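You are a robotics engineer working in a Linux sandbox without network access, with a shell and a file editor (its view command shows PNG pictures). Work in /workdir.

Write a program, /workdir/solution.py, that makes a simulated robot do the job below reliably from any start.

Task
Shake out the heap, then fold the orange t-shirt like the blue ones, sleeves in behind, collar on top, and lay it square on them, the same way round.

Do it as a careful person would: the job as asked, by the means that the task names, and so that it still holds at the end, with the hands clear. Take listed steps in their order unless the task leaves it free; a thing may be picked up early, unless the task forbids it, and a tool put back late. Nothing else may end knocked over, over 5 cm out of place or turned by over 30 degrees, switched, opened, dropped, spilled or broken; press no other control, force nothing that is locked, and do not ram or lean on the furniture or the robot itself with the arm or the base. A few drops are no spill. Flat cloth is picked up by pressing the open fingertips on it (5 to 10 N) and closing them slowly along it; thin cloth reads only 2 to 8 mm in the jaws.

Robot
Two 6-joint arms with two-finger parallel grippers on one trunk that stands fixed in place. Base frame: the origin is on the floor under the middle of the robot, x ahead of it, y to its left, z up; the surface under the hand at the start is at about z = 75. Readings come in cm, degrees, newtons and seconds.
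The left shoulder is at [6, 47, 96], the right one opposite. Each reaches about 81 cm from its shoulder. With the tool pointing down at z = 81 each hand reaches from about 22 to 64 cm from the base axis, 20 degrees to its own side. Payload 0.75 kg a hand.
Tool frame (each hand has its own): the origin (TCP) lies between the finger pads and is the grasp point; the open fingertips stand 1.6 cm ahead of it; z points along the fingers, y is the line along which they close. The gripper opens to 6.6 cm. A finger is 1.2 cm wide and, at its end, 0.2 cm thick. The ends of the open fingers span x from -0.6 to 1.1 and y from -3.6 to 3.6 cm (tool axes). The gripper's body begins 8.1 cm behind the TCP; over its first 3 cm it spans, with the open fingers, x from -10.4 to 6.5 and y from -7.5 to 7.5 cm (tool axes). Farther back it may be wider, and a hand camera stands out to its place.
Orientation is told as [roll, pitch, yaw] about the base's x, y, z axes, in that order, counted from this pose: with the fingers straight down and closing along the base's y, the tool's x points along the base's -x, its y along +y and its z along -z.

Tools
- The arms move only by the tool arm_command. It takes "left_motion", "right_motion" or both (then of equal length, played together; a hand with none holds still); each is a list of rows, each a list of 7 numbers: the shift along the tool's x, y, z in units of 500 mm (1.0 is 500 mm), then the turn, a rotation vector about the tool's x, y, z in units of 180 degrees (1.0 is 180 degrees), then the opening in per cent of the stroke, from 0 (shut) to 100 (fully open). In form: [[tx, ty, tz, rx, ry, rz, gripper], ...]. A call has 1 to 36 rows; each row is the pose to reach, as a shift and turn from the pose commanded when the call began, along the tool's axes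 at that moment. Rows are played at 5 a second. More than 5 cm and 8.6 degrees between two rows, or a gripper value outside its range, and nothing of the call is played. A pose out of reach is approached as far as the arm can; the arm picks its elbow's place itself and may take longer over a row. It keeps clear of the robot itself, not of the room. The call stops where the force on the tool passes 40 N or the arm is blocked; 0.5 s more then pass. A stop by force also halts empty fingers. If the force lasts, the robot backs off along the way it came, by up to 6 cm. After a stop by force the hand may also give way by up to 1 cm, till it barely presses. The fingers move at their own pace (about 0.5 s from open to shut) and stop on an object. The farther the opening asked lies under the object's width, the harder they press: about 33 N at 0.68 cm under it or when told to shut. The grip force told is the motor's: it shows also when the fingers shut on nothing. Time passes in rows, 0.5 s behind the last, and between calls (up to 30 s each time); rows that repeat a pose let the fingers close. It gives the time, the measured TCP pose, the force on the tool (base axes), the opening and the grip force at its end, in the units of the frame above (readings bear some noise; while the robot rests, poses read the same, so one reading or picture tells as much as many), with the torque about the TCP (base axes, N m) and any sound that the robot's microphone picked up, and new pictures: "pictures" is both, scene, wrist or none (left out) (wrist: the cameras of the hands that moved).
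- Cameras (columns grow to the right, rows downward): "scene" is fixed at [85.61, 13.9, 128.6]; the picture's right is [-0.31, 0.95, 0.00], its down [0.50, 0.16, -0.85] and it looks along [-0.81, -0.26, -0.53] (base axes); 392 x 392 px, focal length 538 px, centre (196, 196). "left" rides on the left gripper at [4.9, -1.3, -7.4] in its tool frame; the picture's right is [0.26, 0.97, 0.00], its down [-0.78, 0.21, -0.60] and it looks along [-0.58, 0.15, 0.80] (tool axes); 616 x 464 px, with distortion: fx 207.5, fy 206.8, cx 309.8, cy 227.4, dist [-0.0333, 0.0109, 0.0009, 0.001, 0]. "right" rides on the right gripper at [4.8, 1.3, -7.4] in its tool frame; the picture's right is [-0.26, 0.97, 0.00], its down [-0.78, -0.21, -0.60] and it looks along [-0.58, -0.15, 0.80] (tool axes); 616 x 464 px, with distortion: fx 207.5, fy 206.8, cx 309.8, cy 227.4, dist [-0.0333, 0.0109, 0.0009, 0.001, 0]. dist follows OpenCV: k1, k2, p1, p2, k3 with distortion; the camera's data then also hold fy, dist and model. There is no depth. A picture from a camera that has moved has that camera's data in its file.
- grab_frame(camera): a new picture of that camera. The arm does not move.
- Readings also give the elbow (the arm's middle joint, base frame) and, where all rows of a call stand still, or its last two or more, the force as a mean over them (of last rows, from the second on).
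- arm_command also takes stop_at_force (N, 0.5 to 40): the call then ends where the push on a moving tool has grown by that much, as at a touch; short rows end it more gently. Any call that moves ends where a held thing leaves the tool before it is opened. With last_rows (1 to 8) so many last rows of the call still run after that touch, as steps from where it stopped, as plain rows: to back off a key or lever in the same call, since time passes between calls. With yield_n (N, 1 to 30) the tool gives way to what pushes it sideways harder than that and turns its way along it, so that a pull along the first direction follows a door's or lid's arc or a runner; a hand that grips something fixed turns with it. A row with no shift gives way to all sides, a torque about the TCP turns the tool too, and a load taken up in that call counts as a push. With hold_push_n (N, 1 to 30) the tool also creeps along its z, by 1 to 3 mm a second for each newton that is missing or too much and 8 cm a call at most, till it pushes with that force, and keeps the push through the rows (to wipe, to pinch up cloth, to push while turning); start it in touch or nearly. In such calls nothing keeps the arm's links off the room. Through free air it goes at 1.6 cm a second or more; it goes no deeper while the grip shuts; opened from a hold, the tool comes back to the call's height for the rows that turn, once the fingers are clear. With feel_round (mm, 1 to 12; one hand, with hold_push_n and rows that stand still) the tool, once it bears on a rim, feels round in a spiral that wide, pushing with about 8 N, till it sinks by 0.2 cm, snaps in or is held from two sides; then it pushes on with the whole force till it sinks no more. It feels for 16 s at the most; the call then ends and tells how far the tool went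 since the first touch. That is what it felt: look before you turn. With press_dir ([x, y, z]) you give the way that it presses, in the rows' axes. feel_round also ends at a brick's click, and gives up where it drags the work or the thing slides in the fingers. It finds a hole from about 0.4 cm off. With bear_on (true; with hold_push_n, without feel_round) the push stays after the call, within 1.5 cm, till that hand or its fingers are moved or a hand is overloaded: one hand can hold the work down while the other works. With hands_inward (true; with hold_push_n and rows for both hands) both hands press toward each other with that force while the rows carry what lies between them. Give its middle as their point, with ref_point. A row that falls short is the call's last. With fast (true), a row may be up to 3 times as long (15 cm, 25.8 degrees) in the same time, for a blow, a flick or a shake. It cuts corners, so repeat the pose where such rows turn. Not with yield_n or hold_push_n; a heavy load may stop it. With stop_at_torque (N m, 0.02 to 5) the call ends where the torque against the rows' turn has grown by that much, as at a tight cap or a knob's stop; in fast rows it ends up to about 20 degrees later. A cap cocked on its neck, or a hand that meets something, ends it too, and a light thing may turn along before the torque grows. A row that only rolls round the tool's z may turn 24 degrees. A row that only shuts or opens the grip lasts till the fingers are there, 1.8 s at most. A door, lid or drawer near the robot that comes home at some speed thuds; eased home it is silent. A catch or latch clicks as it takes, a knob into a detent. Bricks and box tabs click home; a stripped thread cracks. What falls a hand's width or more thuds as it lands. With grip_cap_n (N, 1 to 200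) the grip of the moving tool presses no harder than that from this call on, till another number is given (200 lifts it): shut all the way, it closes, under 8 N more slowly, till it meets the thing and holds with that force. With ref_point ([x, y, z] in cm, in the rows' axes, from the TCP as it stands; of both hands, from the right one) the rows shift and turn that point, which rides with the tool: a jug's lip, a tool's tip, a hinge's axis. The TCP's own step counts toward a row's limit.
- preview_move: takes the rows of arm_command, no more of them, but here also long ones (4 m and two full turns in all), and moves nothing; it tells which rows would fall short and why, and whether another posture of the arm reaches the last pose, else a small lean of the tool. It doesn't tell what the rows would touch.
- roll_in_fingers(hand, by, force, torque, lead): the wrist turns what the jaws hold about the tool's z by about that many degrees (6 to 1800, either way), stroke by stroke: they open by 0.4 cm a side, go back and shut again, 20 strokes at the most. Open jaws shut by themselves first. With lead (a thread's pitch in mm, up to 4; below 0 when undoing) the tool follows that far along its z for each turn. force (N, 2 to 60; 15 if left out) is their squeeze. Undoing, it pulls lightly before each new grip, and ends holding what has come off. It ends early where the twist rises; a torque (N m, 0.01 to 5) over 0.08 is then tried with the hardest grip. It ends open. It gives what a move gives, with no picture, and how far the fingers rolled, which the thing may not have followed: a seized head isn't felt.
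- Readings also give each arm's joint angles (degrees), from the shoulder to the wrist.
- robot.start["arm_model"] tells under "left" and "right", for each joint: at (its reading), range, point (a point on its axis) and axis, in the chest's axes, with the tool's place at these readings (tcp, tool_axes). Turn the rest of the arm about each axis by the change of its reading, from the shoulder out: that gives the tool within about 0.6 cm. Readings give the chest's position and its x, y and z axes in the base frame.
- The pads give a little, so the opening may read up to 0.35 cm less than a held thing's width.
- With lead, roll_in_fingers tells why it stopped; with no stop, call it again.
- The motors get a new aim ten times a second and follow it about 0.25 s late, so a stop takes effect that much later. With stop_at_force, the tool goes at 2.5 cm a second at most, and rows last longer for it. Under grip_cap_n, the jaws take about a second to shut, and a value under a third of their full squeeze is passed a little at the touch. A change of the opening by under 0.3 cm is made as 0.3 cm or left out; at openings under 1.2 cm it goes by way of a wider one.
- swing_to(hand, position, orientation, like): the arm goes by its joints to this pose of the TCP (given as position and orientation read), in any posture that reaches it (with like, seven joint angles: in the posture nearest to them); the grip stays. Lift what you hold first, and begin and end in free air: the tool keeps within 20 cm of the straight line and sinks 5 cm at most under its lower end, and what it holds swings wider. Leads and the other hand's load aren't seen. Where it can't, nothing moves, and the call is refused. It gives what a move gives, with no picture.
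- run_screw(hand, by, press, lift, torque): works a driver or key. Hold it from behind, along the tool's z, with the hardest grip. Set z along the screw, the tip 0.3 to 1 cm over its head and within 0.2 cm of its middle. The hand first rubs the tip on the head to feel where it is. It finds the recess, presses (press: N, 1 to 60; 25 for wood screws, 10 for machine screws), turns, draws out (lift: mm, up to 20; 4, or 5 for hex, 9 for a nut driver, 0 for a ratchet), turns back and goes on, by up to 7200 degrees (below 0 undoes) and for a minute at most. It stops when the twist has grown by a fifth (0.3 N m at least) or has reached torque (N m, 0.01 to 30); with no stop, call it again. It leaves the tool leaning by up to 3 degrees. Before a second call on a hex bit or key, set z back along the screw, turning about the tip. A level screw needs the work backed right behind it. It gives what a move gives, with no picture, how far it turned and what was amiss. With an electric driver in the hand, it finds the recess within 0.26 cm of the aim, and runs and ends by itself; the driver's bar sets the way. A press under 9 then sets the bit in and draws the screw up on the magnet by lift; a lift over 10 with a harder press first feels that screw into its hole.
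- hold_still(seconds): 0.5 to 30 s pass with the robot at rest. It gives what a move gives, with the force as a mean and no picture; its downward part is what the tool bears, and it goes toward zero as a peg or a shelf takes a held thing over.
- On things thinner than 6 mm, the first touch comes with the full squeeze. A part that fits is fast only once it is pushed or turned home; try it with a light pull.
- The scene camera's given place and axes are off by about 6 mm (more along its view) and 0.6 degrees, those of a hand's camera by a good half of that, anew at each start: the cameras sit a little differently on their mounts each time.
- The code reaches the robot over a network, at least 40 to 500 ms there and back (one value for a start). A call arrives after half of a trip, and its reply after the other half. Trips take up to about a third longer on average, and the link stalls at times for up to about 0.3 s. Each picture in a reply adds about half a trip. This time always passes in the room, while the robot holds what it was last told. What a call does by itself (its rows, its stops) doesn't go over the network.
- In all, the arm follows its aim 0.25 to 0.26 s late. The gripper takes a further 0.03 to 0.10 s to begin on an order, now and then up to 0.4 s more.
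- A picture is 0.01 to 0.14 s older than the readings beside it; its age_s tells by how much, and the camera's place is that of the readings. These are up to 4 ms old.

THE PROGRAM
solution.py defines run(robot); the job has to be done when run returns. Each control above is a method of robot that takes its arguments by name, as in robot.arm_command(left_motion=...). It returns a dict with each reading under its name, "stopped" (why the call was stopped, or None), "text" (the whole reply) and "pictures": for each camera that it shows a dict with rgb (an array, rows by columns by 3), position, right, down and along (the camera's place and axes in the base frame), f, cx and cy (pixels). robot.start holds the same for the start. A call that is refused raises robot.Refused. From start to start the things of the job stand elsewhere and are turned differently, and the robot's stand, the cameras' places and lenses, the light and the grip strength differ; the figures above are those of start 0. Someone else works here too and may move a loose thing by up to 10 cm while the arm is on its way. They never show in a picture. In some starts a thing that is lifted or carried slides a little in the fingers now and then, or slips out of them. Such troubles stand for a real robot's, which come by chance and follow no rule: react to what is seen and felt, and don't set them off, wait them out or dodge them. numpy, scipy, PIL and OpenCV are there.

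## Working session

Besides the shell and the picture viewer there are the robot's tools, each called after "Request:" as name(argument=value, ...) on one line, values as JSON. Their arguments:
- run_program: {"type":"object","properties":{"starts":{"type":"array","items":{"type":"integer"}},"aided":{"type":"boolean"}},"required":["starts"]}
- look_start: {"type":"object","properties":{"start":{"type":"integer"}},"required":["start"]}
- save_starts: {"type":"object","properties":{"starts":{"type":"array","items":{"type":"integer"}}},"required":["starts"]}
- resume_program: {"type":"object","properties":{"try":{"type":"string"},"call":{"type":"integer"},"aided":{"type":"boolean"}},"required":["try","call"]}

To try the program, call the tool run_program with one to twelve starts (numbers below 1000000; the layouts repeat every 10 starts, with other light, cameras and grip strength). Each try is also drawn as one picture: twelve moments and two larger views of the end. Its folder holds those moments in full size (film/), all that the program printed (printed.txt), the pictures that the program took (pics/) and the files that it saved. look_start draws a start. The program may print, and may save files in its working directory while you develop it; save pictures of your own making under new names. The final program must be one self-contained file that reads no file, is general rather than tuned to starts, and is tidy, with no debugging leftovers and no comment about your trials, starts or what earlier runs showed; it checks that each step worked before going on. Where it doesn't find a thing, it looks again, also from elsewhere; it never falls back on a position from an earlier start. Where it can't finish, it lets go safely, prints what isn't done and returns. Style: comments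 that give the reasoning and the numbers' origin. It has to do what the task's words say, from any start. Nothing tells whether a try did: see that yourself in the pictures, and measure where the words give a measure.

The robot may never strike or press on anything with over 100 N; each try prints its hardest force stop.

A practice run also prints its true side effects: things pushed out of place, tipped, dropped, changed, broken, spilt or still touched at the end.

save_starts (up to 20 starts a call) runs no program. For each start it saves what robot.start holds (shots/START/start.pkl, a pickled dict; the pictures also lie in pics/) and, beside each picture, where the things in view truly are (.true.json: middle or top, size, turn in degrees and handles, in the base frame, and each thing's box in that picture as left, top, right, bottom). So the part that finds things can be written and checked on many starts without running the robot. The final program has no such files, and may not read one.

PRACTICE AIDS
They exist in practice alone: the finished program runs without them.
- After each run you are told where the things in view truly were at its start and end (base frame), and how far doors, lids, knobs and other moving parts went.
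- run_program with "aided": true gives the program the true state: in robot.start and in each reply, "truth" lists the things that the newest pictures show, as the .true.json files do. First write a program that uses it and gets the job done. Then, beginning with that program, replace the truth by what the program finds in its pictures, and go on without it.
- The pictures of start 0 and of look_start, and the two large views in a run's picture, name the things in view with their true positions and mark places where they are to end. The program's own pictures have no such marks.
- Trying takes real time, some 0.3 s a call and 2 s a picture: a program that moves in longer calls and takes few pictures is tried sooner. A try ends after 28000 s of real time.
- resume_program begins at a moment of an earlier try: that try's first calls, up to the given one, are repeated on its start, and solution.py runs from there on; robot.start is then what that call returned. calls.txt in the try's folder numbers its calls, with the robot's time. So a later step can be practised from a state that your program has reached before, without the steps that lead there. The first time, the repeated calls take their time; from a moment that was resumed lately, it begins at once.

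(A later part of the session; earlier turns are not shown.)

```bash
cd /workdir; sed -n 1,420p src/50_job.py
```

```text
# ---------------------------------------------------------------- the job

# Right-hand poses (x, y, z, yaw, lean, toward) that work every joint and
# together see the whole table.
LOOKOUTS = [(30, -20, 108, 0, 0, 0), (40, -15, 100, 45, 10, 45), (36, -18, 100, 90, 30, 90),
            (45, -20, 100, 185, 10, 45), (38, -40, 100, 0, 0, 0), (30, -25, 112, 30, 15, 30)]


# Points to hang the shirt from, as (u, v) and the way that their edge faces.
SHOULDERS, BESIDE_COLLAR, HEM = (-3.3, 11.2, 1), (-2.0, 8.5, 1), (-LENGTH, 10.5, -1)

# Half widths to fold to. The blue shirts are 16.3 cm wide, and the loops of the
# side folds spread by 0.7 cm under the upper half. The hem is to lie hidden.
HALF, HEM_HALF = 7.8, 7.3
# What a side fold takes up. The second sleeve lies on top and slides back a little.
SLEEVE_LOOPS, HEM_LOOP = (3.7, 3.2), 2.2
OVERHANG = 1.0      # of the collar's tips over the hem; let go, they slide 1 cm more
PILE_HEIGHT = 4.0
ATTEMPTS = 6

# The outlines to be expected with the sleeves folded in, and then the hem's corners too.
SLEEVES_IN = mirror([(0, 4.2), (-1.6, HALF), (-18, HALF), (-LENGTH, 12.4)])
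STRIP = mirror([(0, 4.2), (-1.6, HALF), (-LENGTH, HEM_HALF)])

# The towed corner's height by the way it has still to go. At 14 cm the edges
# behind it clear the pile, so they don't shove the top shirt, while the last
# corner still rests on the table, so the layers don't fall apart.
CLIMB = [(0, PILE_HEIGHT + 2.5), (4, 10), (10, 14), (22, 14), (36, 3.5)]


def bluntness(mask, points, radius):
    """The share of cloth in a disc round each point: a half on an edge, a quarter at a corner."""
    return MAP.sample(cv2.filter2D(np.float32(mask), -1, disc(radius) / disc(radius).sum()), points)


def end_bite(mask, point):
    """A bite on the outline at this point, closing toward the cloth next to it."""
    cloth = MAP.xy[mask]
    near = cloth[np.linalg.norm(cloth - point, axis=1) < 5]
    return Bite(point, azimuth(near.mean(0) - point), 2.6, 3.8)


def aloft(hand, centre, aside, height, lean, yaw=None):
    """A holding pose, so far to the hand's own side of a place, leaning toward the other hand."""
    inward = -90 * SIDE[hand]
    return tip_pose(at(centre + [0, SIDE[hand] * aside], height),
                    attitude(inward if yaw is None else yaw, lean, inward))


def span(points, low, high):
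    """Middle and half width, along v, of the (u, v) points between these two u."""
    across = points[(points[:, 0] > low) & (points[:, 0] < high), 1]
    if not len(across):
        raise Trouble("the shirt has not stayed flat")
    return (across.max() + across.min()) / 2, np.ptp(across) / 2


def side_folds(frame, mask, first):
    """For each side of this outline that still stands out: its sleeve, its hem's corner, or both.

    A fold is a point of the edge and where it has to go. An edge that lay at v
    comes to lie at 2 * half - v, and the fold's loop and the bite take up some more.
    """
    points, sides = frame.local(outline(mask)), {}
    middle, half = span(points, -2 * LENGTH, -24)
    low = points[points[:, 0] < -24]
    for side, loop in zip((first, -first), SLEEVE_LOOPS):
        folds = []
        tip = points[(side * points[:, 1] - 0.1 * points[:, 0]).argmax()]
        if side * tip[1] > 15:
            folds.append(frame.place([tip, (tip[0], side * (2 * HALF + loop) - tip[1])]))
        # Nearer in, the corner has come over already; a pinch would only roll the strip.
        if half + side * middle > 10 or (half > HALF + 0.8 and side * middle > 0):
            # The whole fingertip has to come on the cloth, so 2.5 cm up from the corner.
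            corner = low[(side * low[:, 1] - 0.5 * low[:, 0]).argmax()]
            above = low[np.abs(low[:, 0] - corner[0] - 2.5) < 1]
            edge = above[(side * above[:, 1]).argmax()] if len(above) else corner
            # Lifted there, the side draws the shirt toward its hem, unless the hand gives 1 cm.
            folds.append(frame.place([edge, (edge[0] + 1, side * (2 * HEM_HALF + HEM_LOOP - 12.4))]))
        if folds:
            sides[side] = folds
    return sides


class Job:
    def __init__(self, robot):
        self.hands = Hands(robot)
        self.free = None     # map of the table's clear parts
        self.bench = None    # middle of the place where the shirt is folded
        self.shirt = None    # where the shirt was last seen
        self.pile = None     # the top blue shirt as it was last seen
        self.picks = 0       # how often the heap has been picked at
        self.step = "finding the shirt and the pile"

    # ------------------------------------------------------------ looking round

    def look_round(self, shift):
        """Calibrate the arms, find shirt and pile, and choose the place to fold."""
        hands, views = self.hands, []
        for hand in HANDS:
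            for lookout in LOOKOUTS:
                hands.move(hands.alone({hand: [hands.mirrored(hand, *lookout).moved(shift)]}), rest=1)
                views.append(hands.view(hand))
        marks, miss = calibrate(list(hands.arms.values()), views)
        if marks < 100 or miss > 1.5:
            raise Trouble("the arms could not be calibrated")
        sight = Sight(views, 1.0)
        shirt, pile = sight.piece("orange"), sight.piece("blue")
        if min(area(shirt), area(pile)) < 50:
            raise Trouble("the shirt or the pile is not to be seen")
        self.shirt = MAP.xy[shirt].mean(0)
        # The heap's picture spills over the table round it.
        spill = np.uint8((sight.votes["orange"] > 0) & (MAP.distance(shirt) < 6))
        self.free = np.zeros(MAP.shape, bool)
        self.note_free(sight.bare | (cv2.dilate(spill | shirt, disc(1)) > 0))
        self.choose_bench()
        self.look_at_pile(MAP.xy[pile].mean(0))

    def note_free(self, mask):
        """Add to the clear table; specks and seams under 1.6 cm don't count as things."""
        self.free |= mask
        self.hands.room = MAP.distance(cv2.morphologyEx(np.uint8(self.free), cv2.MORPH_CLOSE, disc(0.8)) == 0)

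    def choose_bench(self):
        """The place where the flat shirt, collar away, has room and its far end is in reach."""
        hands, edge = self.hands, Lay.EDGE + [LENGTH / 2, 0]
        # The shirt lands within 1.5 cm of its aim, and at the collar a finger goes 1 cm beyond it.
        margin = np.where(Lay.EDGE[:, 0] > -2, 3.0, 2.2)

        def cost(centre):
            cramped = np.maximum(margin - MAP.sample(hands.room, centre + edge), 0)
            # A hand pinches up to 71 cm from its shoulder, but awkwardly beyond 65.
            far = [np.linalg.norm(centre + (14, 5.5 * SIDE[hand]) - hands.arms[hand].shoulder[:2])
                   for hand in HANDS]
            return ((cramped ** 2).sum() + 0.15 * max(max(far) - 65, 0) ** 2
                    + 0.4 * abs(centre[0] - 42) + 0.05 * abs(centre[1]))

        # Nearer than x = 37, the robot's stand is in the way of the hands at the hem.
        self.bench = min((np.array([x, y], float) for x in np.arange(37, 46, 0.5) for y in range(-14, 15)),
                         key=cost)

    def look(self, size=1.0):
        """Survey the shirt where it should be, and from farther off if it is not there."""
        for centre, spread in ((self.shirt, size), (self.bench, 1.6), (self.pile.frame.origin, 1.6)):
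            for _ in range(2):
                sight = Sight(self.hands.survey(centre, spread))
                mask = sight.piece("orange")
                if area(mask) < 50:
                    break
                self.shirt = MAP.xy[mask].mean(0)
                if np.linalg.norm(self.shirt - centre) < 12:
                    break
                centre, spread = self.shirt, size
            if area(mask) >= 50:
                return sight
        raise Trouble("the shirt is not to be seen")

    @property
    def pile_side(self):
        return SIDE[self.pile_hand(self.pile.frame.origin)]

    def pile_hand(self, xy):
        return "right" if xy[1] < self.bench[1] else "left"

    def pile_views(self, xy):
        """Three views round the pile, which only one hand reaches."""
        hands, hand = self.hands, self.pile_hand(xy)
        views = []
        for yaw in (105, 15, -75):
            hands.move(hands.alone({hand: [hands.overlook(hand, xy, -SIDE[hand] * yaw, 36, 0)]}), rest=1)
            views.append(hands.view(hand))
        return views

    def look_at_pile(self, xy):
        """Measure the pile, from right above it, and note the clear table round it."""
        for _ in range(3):
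            views = self.pile_views(xy)
            self.pile = Packet(views, "blue", np.arange(3, 4.6, 0.5))
            if np.linalg.norm(self.pile.frame.origin - xy) < 5:
                self.note_free(Sight(views).bare)
                return
            xy = self.pile.frame.origin
        raise Trouble("the pile cannot be measured")

    def floor(self, xy):
        """Height of what the shirt lies on at a place."""
        return PILE_HEIGHT if self.pile.gap(xy) < 1 else 0.0

    # ------------------------------------------------------------ shaking out

    def pick_from_heap(self, mask):
        """Pinch an end that sticks out of the heap; another one at each new attempt."""
        points = outline(mask)[::3]
        order = np.argsort(bluntness(mask, points, 7) + 0.004 * points[:, 0])
        ends = []
        for point in points[order]:
            if all(np.linalg.norm(point - end) > 8 for end in ends):
                ends.append(point)
        ends = np.roll(ends[:3], -self.picks, 0)
        self.picks += 1
        for end in ends:
            with contextlib.suppress(OutOfReach):
                return self.pinch_end(sorted(HANDS, key=lambda h: -SIDE[h] * (end - self.shirt)[1]),
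                                      end_bite(mask, end))
        raise Trouble("no end of the heap is within reach")

    def pinch_end(self, choice, bite):
        """Take a bite with the first of these hands that reaches it; give that hand and its pose."""
        for hand in choice:
            with contextlib.suppress(OutOfReach):
                stance = self.hands.stance(hand, bite, height=self.floor(bite.edge))
                return hand, self.hands.pinch({hand: stance}, clearance=7, alone=True)[hand]
        raise OutOfReach(f"no hand can pinch at {np.round(bite.edge)}")

    @property
    def lane(self):
        """Middle of the line across the table on which the shirt is trailed; both hands reach it."""
        return np.array([self.bench[0] - 6, self.bench[1] / 3])

    def trail(self, hand, held):
        """Shake the shirt by one point and lay its lowest end out toward the other hand.

        Gives a bite on that end, and its distance from the holding hand.
        """
        hands, other, lane = self.hands, OTHER[hand], self.lane
        # It hangs up to 42 cm long.
        hands.carry({hand: [held.moved(15 * UP), aloft(hand, lane, 0, 47, 45)]})
        hands.shake([hand])
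        hands.carry({hand: [aloft(hand, lane, *row) for row in ((-11, 45, 55), (-10, 39, 50), (19, 17, 30))]},
                    step=3.5, rest=1)
        spot = lane + [0, SIDE[other] * 12]
        views = [hands.views_from({other: hands.overlook(other, spot + shift, SIDE[hand] * yaw, 28)})[0]
                 for shift, yaw in (((0, 0), 105), ((4, 0), 15))]
        mask = Sight(views).piece("orange")
        if area(mask) < 20:
            raise Trouble("the trailing end is not to be seen")
        points = outline(mask)
        # What lies behind the holding hand is only the picture of the raised cloth.
        offsets = points - hands.pose(hand).tip[:2]
        length = np.linalg.norm(offsets, axis=1) * (SIDE[other] * offsets[:, 1] > 0)
        # A sleeve may lie aside, a little shorter than the shoulder; its tip is the sharper.
        tip = points[(length - 25 * bluntness(mask, points, 5)).argmax()]
        return end_bite(mask, tip), length.max()

    def shake_out(self, hand, held):
        """Open the heap: the lowest point of a hanging cloth is always one of its ends.

        Held by two opposite ends, a hem corner and a sleeve, the shirt hangs
        folded once along that line, and laid down it shows both shoulders.
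        """
        hands = self.hands
        self.shirt = self.lane
        for _ in range(3):
            bite, length = self.trail(hand, held)
            other = OTHER[hand]
            if length > 24:
                break
            # A short trail means that the first point was no end: change over to the new one.
            hands.carry({hand: [aloft(hand, self.lane, 19, 6, 30)]})
            hands.let_go({hand: [0, 0]})
            hand, held = self.pinch_end([other, hand], bite)
        else:
            raise Trouble("the shirt does not hang long")
        held = hands.pinch({other: hands.stance(other, bite)})[other]
        hands.carry({other: [held.moved(12 * UP)]})
        # The ends are 41 cm apart, less the two pinches.
        hands.carry({h: [aloft(h, self.bench - [2, 0], 17.5, 33, 45)] for h in HANDS})
        hands.shake(HANDS)
        hands.carry({h: [aloft(h, self.bench + [dx, 0], 17.5, height, 30) for dx, height in
                         ((11, 29), (10, 23), (-13, 3))] for h in HANDS}, step=4, rest=1)
        hands.let_go({h: [0, 2 * SIDE[h]] for h in HANDS}, 4.0)

    def hang_and_lay(self, lay, centre, u, v, outward):
        """Lift the shirt by two points of its top or bottom edge, shake it and lay it collar away.

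        outward is 1 for the shoulders and -1 for the hem.
        """
        hands = self.hands
        edges = sorted((lay.edge_at((u, side * v), (outward, 0)) for side in (1, -1)), key=lambda p: -p[1])
        edges = dict(zip(HANDS, edges))
        inward = lay.frame.angle + 90 + 90 * outward
        stances = {h: hands.stance(h, Bite(edges[h], inward, 2.3, 3.5), edges[OTHER[h]]) for h in HANDS}
        held = hands.pinch(stances)
        self.shirt = centre
        line = held["left"].tip - held["right"].tip
        half = np.linalg.norm(line) / 2
        yaws = {h: yaw_of(held[h].axes) + 90 - azimuth(line) for h in HANDS}
        drop = (LENGTH + u if outward > 0 else -u) - 1.5

        def both(rows):
            return {h: [aloft(h, centre + [dx, 0], half, height, lean, yaws[h]) for dx, height, lean in rows]
                    for h in HANDS}

        hands.carry({h: [held[h].moved(10 * UP)] for h in HANDS})
        hands.carry(both([(-5, drop + 9, 45)]), rest=2)
        hands.shake(HANDS)
        # The low edge touches down just short of its place and is drawn 3 cm, which smooths it.
        # The hands straighten up on the way: leaning in, they would curl the sleeves under.
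        path = [(-2, drop + 6, 30), (-1.5, drop, 25), (0.45 * drop, 0.48 * drop, 10),
                (drop - 3.5, 4, 10), (drop - 0.5, 1.5, 10)]
        hands.carry(both([(outward * (along - LENGTH / 2), *rest) for along, *rest in path]), step=4, rest=1)
        hands.let_go({h: [2 * outward, SIDE[h]] for h in HANDS}, 4.0)

    def hang(self, lay, centre, count):
        """Hang the shirt from an edge that shows and can be reached; tell whether one could.

        A fold that lies in a pinch stays in, so the points change with the count of hangs.
        """
        options = [(lay.shows_shoulders, *points) for points in (SHOULDERS, BESIDE_COLLAR)]
        options = options[::-1] if count == 2 else options
        for shows, *points in [*options, (lay.shows_hem, *HEM)]:
            with contextlib.suppress(OutOfReach):
                if shows and abs(lay.frame.u[0]) > 0.5:
                    self.hang_and_lay(lay, centre, *points)
                    return True
        return False

    def pick_to_turn(self, lay):
        """Pinch the hem's corner of a shirt that lies face up and collar away.

        Laid collar away by both hands, it would always come face up again.
        Shaken out by the corner across from the hand, it swaps sides.
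        """
        corners = {hand: lay.edge_at((2.0 - LENGTH, -12.4 * side), (0, -side)) for hand, side in SIDE.items()}
        hand = min(HANDS, key=lambda h: np.linalg.norm(corners[h] - self.hands.arms[h].shoulder[:2]))
        return self.pinch_end([hand], Bite(corners[hand], lay.frame.angle + 90 * SIDE[hand], 2.5, 3.5))

    def foldable(self, lay):
        """Whether the hands reach all that they will have to take and lay down."""
        try:
            for mask in (lay.mask, MAP.draw(lay.frame.place(SLEEVES_IN))):
                for side, folds in side_folds(lay.frame, mask, self.pile_side).items():
                    self.plan_side(lay.frame, side, folds)
            self.plan_half(lay.frame, MAP.draw(lay.frame.place(STRIP)))
        except OutOfReach:
            return False
        return True

    def spread(self):
        """Bring the shirt to lie flat on the bench, face down and collar away."""
        hangs, turning, aim = 0, False, self.bench
        for _ in range(12):
            lay = Lay(self.look())
            off = lay.centre - self.bench
            away = lay.frame.u[0] > 0.95 and np.linalg.norm(off) < 4.5
            # A sleeve whose tip is tucked under is worth another hang or two, but no more.
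            if away and not lay.face_up and lay.flat(1.5 + 0.6 * max(hangs, 1)) and self.foldable(lay):
                return lay
            if away and hangs and lay.flat(4.0):
                aim = self.bench + np.clip(aim - self.bench - 0.8 * off, -2, 2)
            try:
                turning = away and lay.face_up and lay.shows_hem and not turning
                hangs += 1
                if turning or hangs > 4 or not self.hang(lay, aim, hangs - 1):
                    hangs = 0
                    self.shake_out(*(self.pick_to_turn(lay) if turning else self.pick_from_heap(lay.mask)))
            except Trouble as trouble:
                self.recover(trouble)
        raise Trouble("the shirt does not come to lie flat")

    # ------------------------------------------------------------ folding

    def plan_side(self, frame, side, folds):
        """Stances for one side's folds, and the poses at their ends.

        Sleeve and hem go over together, which keeps the fold straight. Where the
        far hand can't reach the hem, the sleeve goes first.
        """
        hands, inward = self.hands, frame.angle - 90 * side

        def stretch(hand, fold):
            # Pinching takes more reach than laying down, for which the hand may lean farther.
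            return (np.linalg.norm(fold - hands.arms[hand].shoulder[:2], axis=1) + (4, 0)).max()

        def plan(hand, fold, partner):
            arm, stance = hands.arms[hand], hands.stance(hand, Bite(fold[0], inward, 2.5, 3.5), partner)
            last = tip_pose(at(fold[1], 2), stance[0].axes)
            if stretch(hand, fold) > 75 or arm.posture(arm.eased(last)) is None:
                raise OutOfReach(f"the {hand} hand cannot fold to {np.round(fold[1])}")
            return stance, last

        if len(folds) == 2:
            (near, far), (sleeve, hem) = HANDS[::side], folds
            with contextlib.suppress(OutOfReach):
                return {near: plan(near, sleeve, hem[0]), far: plan(far, hem, sleeve[0])}
        for hand in sorted(HANDS, key=lambda h: stretch(h, folds[0])):
            with contextlib.suppress(OutOfReach):
                return {hand: plan(hand, folds[0], None)}
        raise OutOfReach(f"no hand can fold from {np.round(folds[0][0])}")

    def fold_in(self, frame, side, folds):
        hands, plans = self.hands, self.plan_side(frame, side, folds)
        if len(plans) == 2:
            hands.move({hand: [hands.parked(hand)] for hand in HANDS})
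        held = hands.pinch({hand: stance for hand, (stance, _) in plans.items()}, alone=True)
        hands.turn_over(held, {hand: last for hand, (_, last) in plans.items()})
        hands.let_go({hand: -1.5 * side * frame.v for hand in plans}, 2.0)

    def fold_sides(self, lay):
        """Fold both sides onto the back; give the strip's outline.

        The side toward the pile will hang free in the tow, so it goes first and
        the other sleeve pins it.
        """
        mask = lay.mask
        for _ in range(5):
            sides = side_folds(lay.frame, mask, self.pile_side)
            if not sides:
                return mask
            for side, folds in sides.items():
                try:
                    self.fold_in(lay.frame, side, folds)
                except Missed as trouble:
                    print(f"Trying again: {trouble}.")
            mask = self.look().piece("orange")
        raise Trouble("the sides do not stay folded in")

    def plan_half(self, frame, mask):
```

```bash
cd /workdir; sed -n 420,560p src/50_job.py; cat src/45_hands.py
```

```text
    def plan_half(self, frame, mask):
        """Stances beside the collar, and poses that bring the shoulders square over the hem."""
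        hands, points = self.hands, frame.local(MAP.xy[mask])
        (middle, half), (hem_middle, hem_half) = span(points, -16, -4), span(points, -32, -26)
        top, hem = points[:, 0].max(), points[np.abs(points[:, 1] - hem_middle) < 5, 0].min()
        if (abs(middle) > 1.5 or abs(half - HALF) > 1.1 or abs(hem_middle - middle) > 2.5
                or hem_half > half + 1.0 or abs(top - hem - LENGTH) > 2.5):
            raise Trouble("the strip is not straight")
        edges, ends = {}, {}
        for hand, side in SIDE.items():
            v = middle + side * (half - 1.7)
            u = points[np.abs(points[:, 1] - v) < 0.3, 0].max()
            edges[hand] = frame.place((u, v))
            # The fingertips hold the cloth 2.5 cm from its edge.
            ends[hand] = frame.place((hem - OVERHANG + (top - u) + 2.5, v + hem_middle - middle))
        stances, lands = {}, {}
        for hand in HANDS:
            # A bite this deep takes the folded sleeves along.
            bite = Bite(edges[hand], frame.angle + 180, 4.2, 5.2)
            stances[hand] = hands.stance(hand, bite, edges[OTHER[hand]])
            lands[hand] = hands.landing(hand, ends[hand], yaw_of(stances[hand][0].axes), ends[OTHER[hand]])
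        return stances, lands

    def fold_half(self, frame, mask):
        """Lay the shoulders over onto the hem, which brings the collar's front up."""
        stances, lands = self.plan_half(frame, mask)
        self.shirt = frame.place((-0.75 * LENGTH, 0))
        self.hands.turn_over(self.hands.pinch(stances), lands)
        self.hands.let_go({hand: -1.5 * frame.u for hand in HANDS}, 2.5)

    def look_at_packet(self):
        packet = Packet(self.look(0.5).views, "orange", np.arange(1, 4, 0.5))
        # Its length is unsure here: the collar is at the table's edge, and may lie
        # flipped back until the tow strokes it out.
        if not packet.neat(self.pile, 4.0):
            raise Trouble("the shirt is not folded neatly")
        return packet

    # ------------------------------------------------------------ onto the pile

    def take_corner(self, hand, packet, side, height=0.0):
        """Pinch all layers at a corner of the fold; give the pose and the tow from there."""
        hands, frame = self.hands, packet.frame
        edge = frame.place(packet.size / 2 * (-1, side) + (0.3, -2.4 * side))
        bite = Bite(edge, frame.angle - 15 * side, 4.2, 5.4)
        stance = hands.stance(hand, bite, height=height, slack=15)
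        held = hands.pinch({hand: stance}, clearance=5, alone=True)[hand]
        # Let go, the gathered corner springs out to 2 cm from the fingertips.
        return held, Tow(packet, np.array([2.0 - packet.size[0] / 2, frame.local(held.tip[:2])[1]]))

    def tow_onto_pile(self, packet):
        hands, pile = self.hands, self.pile
        hand = self.pile_hand(pile.frame.origin)
        side = -np.sign(pile.frame.local(self.bench)[1])
        held, tow = self.take_corner(hand, packet, side)
        # Fold over fold: the collar's end is soft and its length less sure. The far
        # corner drags on the pile's edge, which holds the shirt back by 1 cm and 4.5 degrees.
        middle = pile.frame.place(((packet.size[0] - pile.size[0]) / 2 + 0.4, 0.9 * side))
        goal = tow.turned(Frame(middle, pile.frame.angle), -4.5 * side)
        room = np.where(pile.gap(MAP.xy) < 6, 9.0, hands.room)
        frames = tow.best_way(goal, room, pile, hands.arms[hand].shoulder[:2])
        self.shirt = (self.bench + goal.origin) / 2
        hands.carry({hand: tow.poses(frames, yaw_of(held.axes), CLIMB)}, step=3.4, rest=1)
        hands.let_go({hand: -0.5 * goal.u}, 4.0)

    def check_pile(self):
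        """The shirt has to be neat, square on the pile, and to hide the blue ones under it."""
        pile = self.pile
        self.shirt = pile.frame.origin
        views = self.pile_views(self.shirt)
        packet = Packet(views, "orange", PILE_HEIGHT + np.arange(1, 5, 0.5))
        edges = packet.bounds(pile.frame) - np.outer([-0.5, 0.5], pile.size)
        # Blue beside the packet would show that the pile is no longer where it was measured.
        sight, gap = Sight(views, PILE_HEIGHT - 0.5), packet.gap(MAP.xy)
        beside = (sight.votes["blue"] >= np.maximum(sight.seen, 2)) & (gap > 2.5) & (gap < 10)
        if not (packet.neat(pile, 2.2) and packet.collar_out):
            raise Trouble("the shirt has not stayed neat")
        if np.abs(edges).max() > 2.2 or abs(wrap(packet.frame.angle - pile.frame.angle)) > 9 or area(beside) > 6:
            raise Trouble("the shirt does not lie square on the pile")

    # ------------------------------------------------------------ the whole job

    def recover(self, trouble):
        print(f"Trying again: {trouble}.")
        self.let_go_safely()

    def let_go_safely(self):
        """Put down what the hands hold, open them and take them up."""
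        hands = self.hands
        held = {hand: hands.pose(hand) for hand in HANDS if hands.holds(hand)}
        if held:
            with contextlib.suppress(Trouble):
                hands.move({hand: [tip_pose(at(pose.tip[:2], self.floor(pose.tip[:2]) + 3),
                                            attitude(yaw_of(pose.axes)))]
                            for hand, pose in held.items()}, step=3)
        for hand in HANDS:
            if hand in held or hands.pose(hand).tip[2] < TABLE_Z + 15:
                hands.rise(hand)

    def get_bearings(self):
        """Look round, and from other places if that fails."""
        for shift in ((0, 0, 0), (4, 0, 3), (-2, 0, 5)):
            try:
                return self.look_round(shift)
            except Trouble as trouble:
                last = trouble
                print(f"Trying again: {trouble}.")
        raise last

    def do(self):
        """Whatever goes wrong, the shirt can be taken up as a heap and begun again."""
        self.get_bearings()
        for attempts_left in reversed(range(ATTEMPTS)):
            try:
                self.step = "shaking the shirt out"
                lay = self.spread()
                self.step = "folding the shirt"
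                self.fold_half(lay.frame, self.fold_sides(lay))
                packet = self.look_at_packet()
                self.step = "laying the shirt square on the pile"
                self.look_at_pile(self.pile.frame.origin)
                self.tow_onto_pile(packet)
                return self.check_pile()
            except Trouble as trouble:
                if not attempts_left:
                    raise
                self.recover(trouble)


# ---------------------------------------------------------------- hands on cloth

EMPTY = 0.1      # shut on nothing the jaws read 0.0, on two layers 0.2


def yaw_of(axes):
    """The yaw of a tool attitude, whichever way it leans."""
    return azimuth(-(turn(swing(axes[:, 2], -UP)) @ axes)[:, 0])


@dataclass(frozen=True)
class Bite:
    """A pinch across an edge: one finger depth cm inside it, the other outside."""
    edge: np.ndarray
    inward: float
    depth: float = 2.2
    opening: float = 3.4


class Hands(Body):
    """Looking at cloth, and picking it up and putting it down."""

    room = None     # map of the distance from the nearest other thing or the table's edge

    @staticmethod
    def mirrored(hand, x, y, z, yaw, lean, toward):
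        """A pose given for the right hand, or its mirror image for the left."""
        m = -SIDE[hand]
        return Pose(np.array([x, m * y, z], float), attitude(m * yaw, lean, m * toward))

    def parked(self, hand):
        return self.mirrored(hand, 30, -36, 108, 30, 10, 30)

    def alone(self, ways):
        """These ways, and for a hand that has none, one that takes it aside."""
        legs = len(next(iter(ways.values())))
        return {hand: ways.get(hand, [self.parked(hand)] * legs) for hand in HANDS}

    def overlook(self, hand, xy, yaw, distance=35, least=12):
        """A pose that points at a place from above, leaning no more than reach needs."""
        arm = self.arms[hand]
        toward = azimuth(xy - arm.shoulder[:2])
        for lean in range(least, 80, 3):
            axes = attitude(yaw, lean, toward)
            pose = tip_pose(at(xy, 0) - distance * axes[:, 2], axes)
            if arm.reaches(pose):
                break
        return pose

    def views_from(self, poses):
        self.move({hand: [pose] for hand, pose in poses.items()}, rest=1)
        return [self.view(hand) for hand in poses]

    def survey(self, centre, size=1.0):
        """Four views round a place. The fingers leave each camera a strip 25 cm deep."""
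        views, centre = [], np.clip(centre, (28, -24), (54, 24))
        for spots in ({"left": ((10, 6), -15), "right": ((-10, -6), 15)},
                      {"left": ((0, 13), -105), "right": ((0, -13), 105)}):
            views += self.views_from({hand: self.overlook(hand, centre + size * np.array(shift), yaw)
                                      for hand, (shift, yaw) in spots.items()})
        return views

    def fits(self, hand, pose, partner=None):
        """Whether a hand can work at this pose, clear of table, stand and partner hand."""
        arm = self.arms[hand]
        if not (arm.reaches(pose) and arm.reaches(pose.moved(4 * UP))):
            return False
        fingers = pose.tip[:2] + np.outer([-0.5, 0.5], pose.opening * pose.axes[:2, 1])
        if pose.tip[2] < TABLE_Z + 1 and MAP.sample(self.room, fingers).min() < 0.5:
            return False
        if bulk(pose)[:, 2].min() < TABLE_Z + 3:
            return False
        if partner is not None:
            gap = partner - pose.tip[:2]
            if ((bulk(pose)[:, :2] - pose.tip[:2]) @ unit(gap)).max() > np.linalg.norm(gap) / 2 - 1.2:
                return False
        q = arm.posture(pose)
        return q is not None and stand_lack(*arm.forward(q)[:2]) == 0

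    def stance(self, hand, bite, partner=None, height=0.0, slack=45):
        """The open hand's pose for a bite, and the way that its outer finger closes.

        It leans only about the closing line, so that both fingertips touch.
        """
        ahead = azimuth(bite.edge - self.arms[hand].shoulder[:2] if partner is None
                        else partner - bite.edge)
        options = [(abs(off) + 0.5 * abs(lean) + 0.15 * abs(wrap(bite.inward + off + side - ahead)),
                    bite.inward + off, side, lean)
                   for off in range(-slack, slack + 1, 15) for side in (90, -90)
                   for lean in range(-25, 41, 5)]
        for _, inward, side, lean in sorted(options):
            middle = bite.edge + heading(inward) * (bite.depth - bite.opening / 2)
            pose = tip_pose(at(middle, height), attitude(inward + side, lean, inward + side), bite.opening)
            if self.fits(hand, pose, partner):
                return pose, heading(inward)
        raise OutOfReach(f"the {hand} hand cannot pinch at {np.round(bite.edge)}")

    def landing(self, hand, xy, yaw, partner):
        """A pose just over a place with about this yaw, so that what is held isn't twisted.

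        Near the robot's stand the hand has to stay higher, or tilt away from it.
        """
        options = [(abs(off) + 0.3 * abs(lean) + 8 * height + tilt, yaw + off, lean, height, tilt)
                   for off in range(-20, 21, 10) for lean in range(-25, 41, 5)
                   for height in (3, 4, 5, 6) for tilt in (0, 12, 24)]
        for _, turned, lean, height, tilt in sorted(options):
            pose = tip_pose(at(xy, height), turn([0, np.radians(tilt), 0]) @ attitude(turned, lean, turned))
            if self.fits(hand, pose, partner):
                return pose
        raise OutOfReach(f"the {hand} hand cannot lay cloth at {np.round(xy)}")

    def pinch(self, stances, clearance=4.0, alone=False):
        """Press the open fingertips down, shut them along the cloth and lift it a little."""
        ways = {hand: [pose.moved((clearance + 5) * UP), pose.moved(clearance * UP)]
                for hand, (pose, _) in stances.items()}
        self.move(self.alone(ways) if alone else ways)
        self.move({hand: [pose.moved(UP)] for hand, (pose, _) in stances.items()}, step=2.5)
        # Told 6 N, the soft joints give 7 to 10.
        self.grip({hand: [pose.opening] * 4 for hand, (pose, _) in stances.items()}, hold_push_n=6)
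        # The outer finger goes 70 % of the way, so that it gathers the very edge.
        rows, held = {}, {}
        for hand, (pose, inward) in stances.items():
            p, axes = self.reading(hand)
            shift = np.r_[0.2 * pose.opening * inward, 0]
            parts = np.minimum(np.arange(1, 8) / 6, 1)
            rows[hand] = [(p + part * shift, axes, (1 - part) * pose.opening) for part in parts]
            held[hand] = pose.moved(shift).opened(0.0)
        self.play(rows)
        self.move({hand: [pose.moved(3 * UP)] for hand, pose in held.items()})
        if not all(self.holds(hand) for hand in held):
            self.let_go({hand: -inward for hand, (_, inward) in stances.items()})
            raise Missed("a pinch caught no cloth")
        return held

    def holds(self, hand):
        return self.opening[hand] == 0 and self.width(hand) >= EMPTY

    def carry(self, ways, **options):
        self.move(ways, **options)
        if not all(self.holds(hand) for hand in ways):
            raise Trouble("the cloth has slipped out of the fingers")

    def shake(self, hands):
        """Two sharp dips of 8 cm, which let folds that cling fall open."""
        self.carry({hand: [self.pose(hand).moved(-8 * dip * UP) for dip in (1, 1, 0, 0) * 2]
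                    for hand in hands}, step=14, fast=True, rest=2)

    def turn_over(self, held, ends):
        """Carry pinched edges over in an arc to their end poses.

        The arc is lower than a half circle, so the fold rolls and nothing is dragged.
        """
        ways = {hand: [] for hand in held}
        for part in np.arange(1, 7) / 6:
            along = (part + (1 - np.cos(np.pi * part)) / 2) / 2
            for hand, way in ways.items():
                pose = blend(held[hand].moved(2 * UP), ends[hand], along)
                apex = 0.42 * np.linalg.norm(ends[hand].tip - held[hand].tip)
                way.append(pose.moved((apex - 2) * np.sin(np.pi * part) * UP))
        self.carry(ways, step=3, rest=1)

    def let_go(self, aways, opening=3.0):
        """Open, stroke the pinched edge down the way it should fall, and rise."""
        if not aways:
            return
        self.grip({hand: [opening] for hand in aways})
        self.move({hand: [self.pose(hand).moved(np.r_[away, rise]) for rise in (1.5, 8)]
                   for hand, away in aways.items()}, step=3)

    def rise(self, hand):
        """Open a hand and take it straight up. This needs no plan, so it can always be done."""
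        p, axes = self.reading(hand)
        with contextlib.suppress(Trouble):
            self.play({hand: [(p + 3 * max(row, 0) * UP, axes, 4.0) for row in range(-1, 5)]})
```

```bash
cd /workdir; cat src/40_body.py src/28_packet.py src/29_tow.py
```

```text
# ---------------------------------------------------------------- moving

class Body:
    """Both arms. Moves are planned in true places and sent in the readings' terms."""

    def __init__(self, robot):
        self.robot, self.reply = robot, robot.start
        self.arms = {hand: Arm(self.reply["arm_model"][hand], self.reply["chest position"],
                               self.reply["chest axes"]) for hand in HANDS}
        self.opening = {hand: self.width(hand) for hand in HANDS}

    def width(self, hand):
        return self.reply[hand + "_gripper_width"]

    def angles(self, hand):
        return np.radians(self.reply[hand + "_joint angles"])[self.arms[hand].joints]

    def reading(self, hand):
        """Place and axes of the TCP as the robot has them."""
        return self.arms[hand].forward(self.angles(hand))[:2]

    def pose(self, hand):
        """Where the hand truly is, with the opening that it was last told."""
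        arm, q = self.arms[hand], self.angles(hand)
        p, axes = arm.forward(q + arm.errors[:6])[:2]
        return Pose(p + arm.errors[12:], axes, self.opening[hand])

    def rows(self, hand, way, counts, long_way):
        """Readings (place, axes, opening) along a way; None if a joint would pass its limit."""
        arm, q = self.arms[hand], self.angles(hand)
        result = []
        for leg, (a, b, count) in enumerate(zip(way, way[1:], counts)):
            for part in np.arange(1, count + 1) / count:
                pose = arm.eased(blend(a, b, part, long_way and leg == 0))
                q = arm.readings_for(pose, q)
                if q is None:
                    return None
                p, axes = arm.forward(q)[:2]
                result.append((p + stand_lack(p, axes) * UP, axes, pose.opening))
        return result

    def plan(self, ways, step, fast):
        """Rows of equal number for the hands, each within the limits of one row."""
        ways = {hand: [self.pose(hand), *way] for hand, way in ways.items()}
        degrees = 25.0 if fast else 8.4
        counts = np.full(len(next(iter(ways.values()))) - 1, 12)
        long_way = {hand: self.rows(hand, way, counts, False) is None for hand, way in ways.items()}
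        for attempt in range(8):
            rows = {hand: self.rows(hand, way, counts, long_way[hand]) for hand, way in ways.items()}
            size = np.zeros(counts.sum())
            for hand, poses in rows.items():
                if poses is None:
                    raise Trouble(f"the {hand} hand cannot reach {np.round(ways[hand][-1].tip)}")
                start = self.reading(hand)
                for i, (a, b) in enumerate(zip([start, *poses], poses)):
                    size[i] = max(size[i], np.linalg.norm(b[0] - a[0]) / step,
                                  np.degrees(np.linalg.norm(rotvec(a[1].T @ b[1]))) / degrees)
            worst = np.maximum.reduceat(size, np.cumsum(counts) - counts)
            if attempt and worst.max() <= 1:
                return rows
            needed = np.clip(np.ceil(counts * worst), 1, 90).astype(int)
            counts = np.maximum(counts, needed) if attempt else needed
        raise Trouble("the way has a jump in it")

    def play(self, rows, **options):
        """Send rows that are given from the present pose; a call takes 36 at the most."""
        origin = {hand: self.reading(hand) for hand in rows}
        for first in range(0, len(next(iter(rows.values()))), 36):
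            motions = {}
            for hand, poses in rows.items():
                p0, axes0 = origin[hand][:2]
                batch = poses[first:first + 36]
                motions[hand + "_motion"] = [
                    np.r_[axes0.T @ (p - p0) / 50, rotvec(axes0.T @ axes) / np.pi,
                          np.clip(100 * opening / STROKE, 0, 100)].tolist()
                    for p, axes, opening in batch]
                origin[hand], self.opening[hand] = batch[-1], batch[-1][2]
            try:
                self.reply = self.robot.arm_command(**motions, pictures="none", **options)
            except self.robot.Refused as refusal:
                raise Trouble(f"a move was refused ({refusal})") from refusal
            if self.reply["stopped"]:
                raise Trouble(f"a move was stopped ({self.reply['stopped']})")

    def move(self, ways, step=4.8, rest=0, fast=False):
        """Take the hands through their poses together, step cm to a row of 0.2 s.

        Each move starts from the measured pose, so it also makes up for the
        sag and lag that the last one left.
        """
        rows = self.plan(ways, step, fast)
        self.play({hand: poses + poses[-1:] * rest for hand, poses in rows.items()},
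                  **({"fast": True} if fast else {}))
        for hand, poses in rows.items():
            if np.linalg.norm(self.reading(hand)[0] - poses[-1][0]) > 4.5:
                raise Trouble(f"the {hand} hand has not arrived")

    def grip(self, openings, **options):
        """Keep the hands where they are and run their fingers through these openings."""
        self.play({hand: [(*self.reading(hand), opening) for opening in steps]
                   for hand, steps in openings.items()}, **options)

    def view(self, hand):
        picture = self.robot.grab_frame(camera=hand)["pictures"][hand]
        return View(picture, self.arms[hand], self.angles(hand))


class Packet:
    """A folded shirt that lies face up: its height, its axes and its outline.

    The print lies next to the fold, so it tells which end has the collar. The
    views agree on it only at its true height, which gives that height.
    """

    def __init__(self, views, colour, heights):
        sights = [Sight(views, height) for height in heights]
        prints = [sight.print_on(colour) for sight in sights]
        best = int(np.argmax([area(mask) for mask in prints]))
        if area(prints[best]) < 10:
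            raise Trouble(f"no print shows on the {colour} shirt")
        self.top = heights[best]
        # Its edges are rounded, and stand out most 1 cm under the top.
        both = np.uint8(Sight(views, self.top - 1).piece(colour) | prints[best])
        self.mask = largest_piece(cv2.morphologyEx(both, cv2.MORPH_CLOSE, disc(1.4)) > 0)
        cloth, star = MAP.xy[self.mask], MAP.xy[prints[best]].mean(0)
        toward = azimuth(cloth.mean(0) - star)
        # Of all turns, the one in which the outline fills its box best.
        frames = [Frame(cloth.mean(0), toward + off) for off in np.arange(-40, 40)]
        frame = min(frames, key=lambda f: np.prod(np.diff(self.bounds(f), axis=0)))
        low, high = self.bounds(frame)
        self.frame, self.size = Frame(frame.place((low + high) / 2), frame.angle), high - low
        self.star = self.frame.local(star)

    def neat(self, model, slack):
        """Whether it has the model's size, fills its box and shows its print in the middle.

        slack is for the length. The blue shirts' collars are so rounded that they
        measure 0.6 cm short.
        """
        return ((np.abs(self.size - model.size - (0.6, 0)) < (slack, 2.2)).all()
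                and area(self.mask) > 0.86 * self.size.prod() and abs(self.star[1]) < 1.7)

    @property
    def collar_out(self):
        """The collar's end lies 12.3 cm from the print's middle; flipped back, 10 at the most."""
        return self.size[0] / 2 - self.star[0] > 10.9

    def corners(self):
        return self.frame.place(self.size / 2 * [[1, 1], [1, -1], [-1, -1], [-1, 1]])

    def gap(self, xy):
        """How far these places lie outside its box; below zero inside it."""
        return (np.abs(self.frame.local(xy)) - self.size / 2).max(-1)

    def bounds(self, frame):
        """Lower and upper (u, v) of the box round it, less bumps of 1 % of its area."""
        low, high = np.percentile(frame.local(MAP.xy[self.mask][::3]), [1, 99], axis=0)
        return np.array([low, high]) + np.outer([-0.02, 0.02], high - low)


# ---------------------------------------------------------------- towing

class Tow:
    """A way to draw a folded shirt along by a corner of its fold.

    Hung from one hand it would close into a cone. Drawn flat it keeps its shape
    and follows like a trailer, and corner first it rides up the pile's edges as
    a bow does.
    """

    # A plate drawn at d from its middle turns about a point (d^2 + r^2) / d
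    # behind the pinch, r being its radius of gyration: here d = 9 and r = 7.
    AXLE = 14.5

    def __init__(self, packet, pinch):
        self.packet, self.pinch = packet, pinch
        self.lead = azimuth(pinch)

    def axle(self, frame):
        return frame.place(self.pinch - self.AXLE * unit(self.pinch))

    def turned(self, frame, degrees):
        """The packet's frame, turned about the pinch."""
        angle = frame.angle + degrees
        return Frame(frame.place(self.pinch) - Frame(np.zeros(2), angle).place(self.pinch), angle)

    def way(self, goal, first, last, straight):
        """The packet's frames while its axle runs along a Bezier curve and then straight on."""
        start = self.packet.frame
        a, b = heading(start.angle + self.lead), heading(goal.angle + self.lead)
        end = self.axle(goal) - straight * b
        points = np.array([self.axle(start), self.axle(start) + first * a, end - last * b, end])
        t = np.linspace(0, 1, 25)[:, None]
        axles = np.hstack([(1 - t) ** 3, 3 * t * (1 - t) ** 2, 3 * t * t * (1 - t), t ** 3]) @ points
        ahead = np.hstack([(1 - t) ** 2, 2 * t * (1 - t), t * t]) @ np.diff(points, axis=0)
        axles = np.vstack([axles, np.linspace(end, self.axle(goal), 8)[1:]])
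        angles = [azimuth(v) - self.lead for v in [*ahead, *[b] * 7]]
        return [Frame(axle - self.axle(Frame(np.zeros(2), angle)), angle) for axle, angle in zip(axles, angles)]

    def cost(self, frames, room, pile, shoulder):
        """How much a way crowds other things, pulls sideways, or meets the pile askew."""
        rim = self.packet.size / 2 * list(itertools.product((-1, 0, 1), repeat=2))
        rims = np.array([frame.place(rim) for frame in frames])
        pinches = np.array([frame.place(self.pinch) for frame in frames])
        angles = np.array([frame.angle for frame in frames])
        steps = np.linalg.norm(np.diff(pinches, axis=0), axis=1)
        crowded = np.maximum(3 - MAP.sample(room, rims), 0).max(1)
        askew = np.maximum(-pile.gap(rims), 0).max(1) * np.abs(wrap(angles - angles[-1])) / 90
        stretch = np.maximum(np.linalg.norm(pinches - shoulder, axis=1) - 68, 0)
        sideways = np.radians(wrap(np.diff(angles))) * self.AXLE / np.maximum(steps, 1e-3)
        return steps @ (0.3 + 3 * sideways ** 4 + (crowded ** 2 + 2 * askew ** 2 + 0.2 * stretch ** 2)[1:])

    def best_way(self, goal, *scene):
        ways = (self.way(goal, *shape) for shape in
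                itertools.product(range(4, 45, 5), range(4, 45, 5), (8, 14, 20, 26)))
        return min(ways, key=lambda frames: self.cost(frames, *scene))

    def poses(self, frames, yaw, heights):
        """The hand's poses, 3 cm apart, from this yaw on; heights go by the way still to go."""
        places = np.array([frame.place(self.pinch) for frame in frames[::-1]])
        to_go = np.r_[0, np.cumsum(np.linalg.norm(np.diff(places, axis=0), axis=1))]
        yaws = yaw + np.unwrap([frame.angle - frames[0].angle for frame in frames], period=360)[::-1]
        marks = np.arange(0, to_go[-1] - 2, 3)[::-1]
        xs, ys, yaws = (np.interp(marks, to_go, values) for values in (*places.T, yaws))
        return [tip_pose(at((x, y), height), attitude(turned))
                for x, y, turned, height in zip(xs, ys, yaws, np.interp(marks, *np.transpose(heights)))]
```

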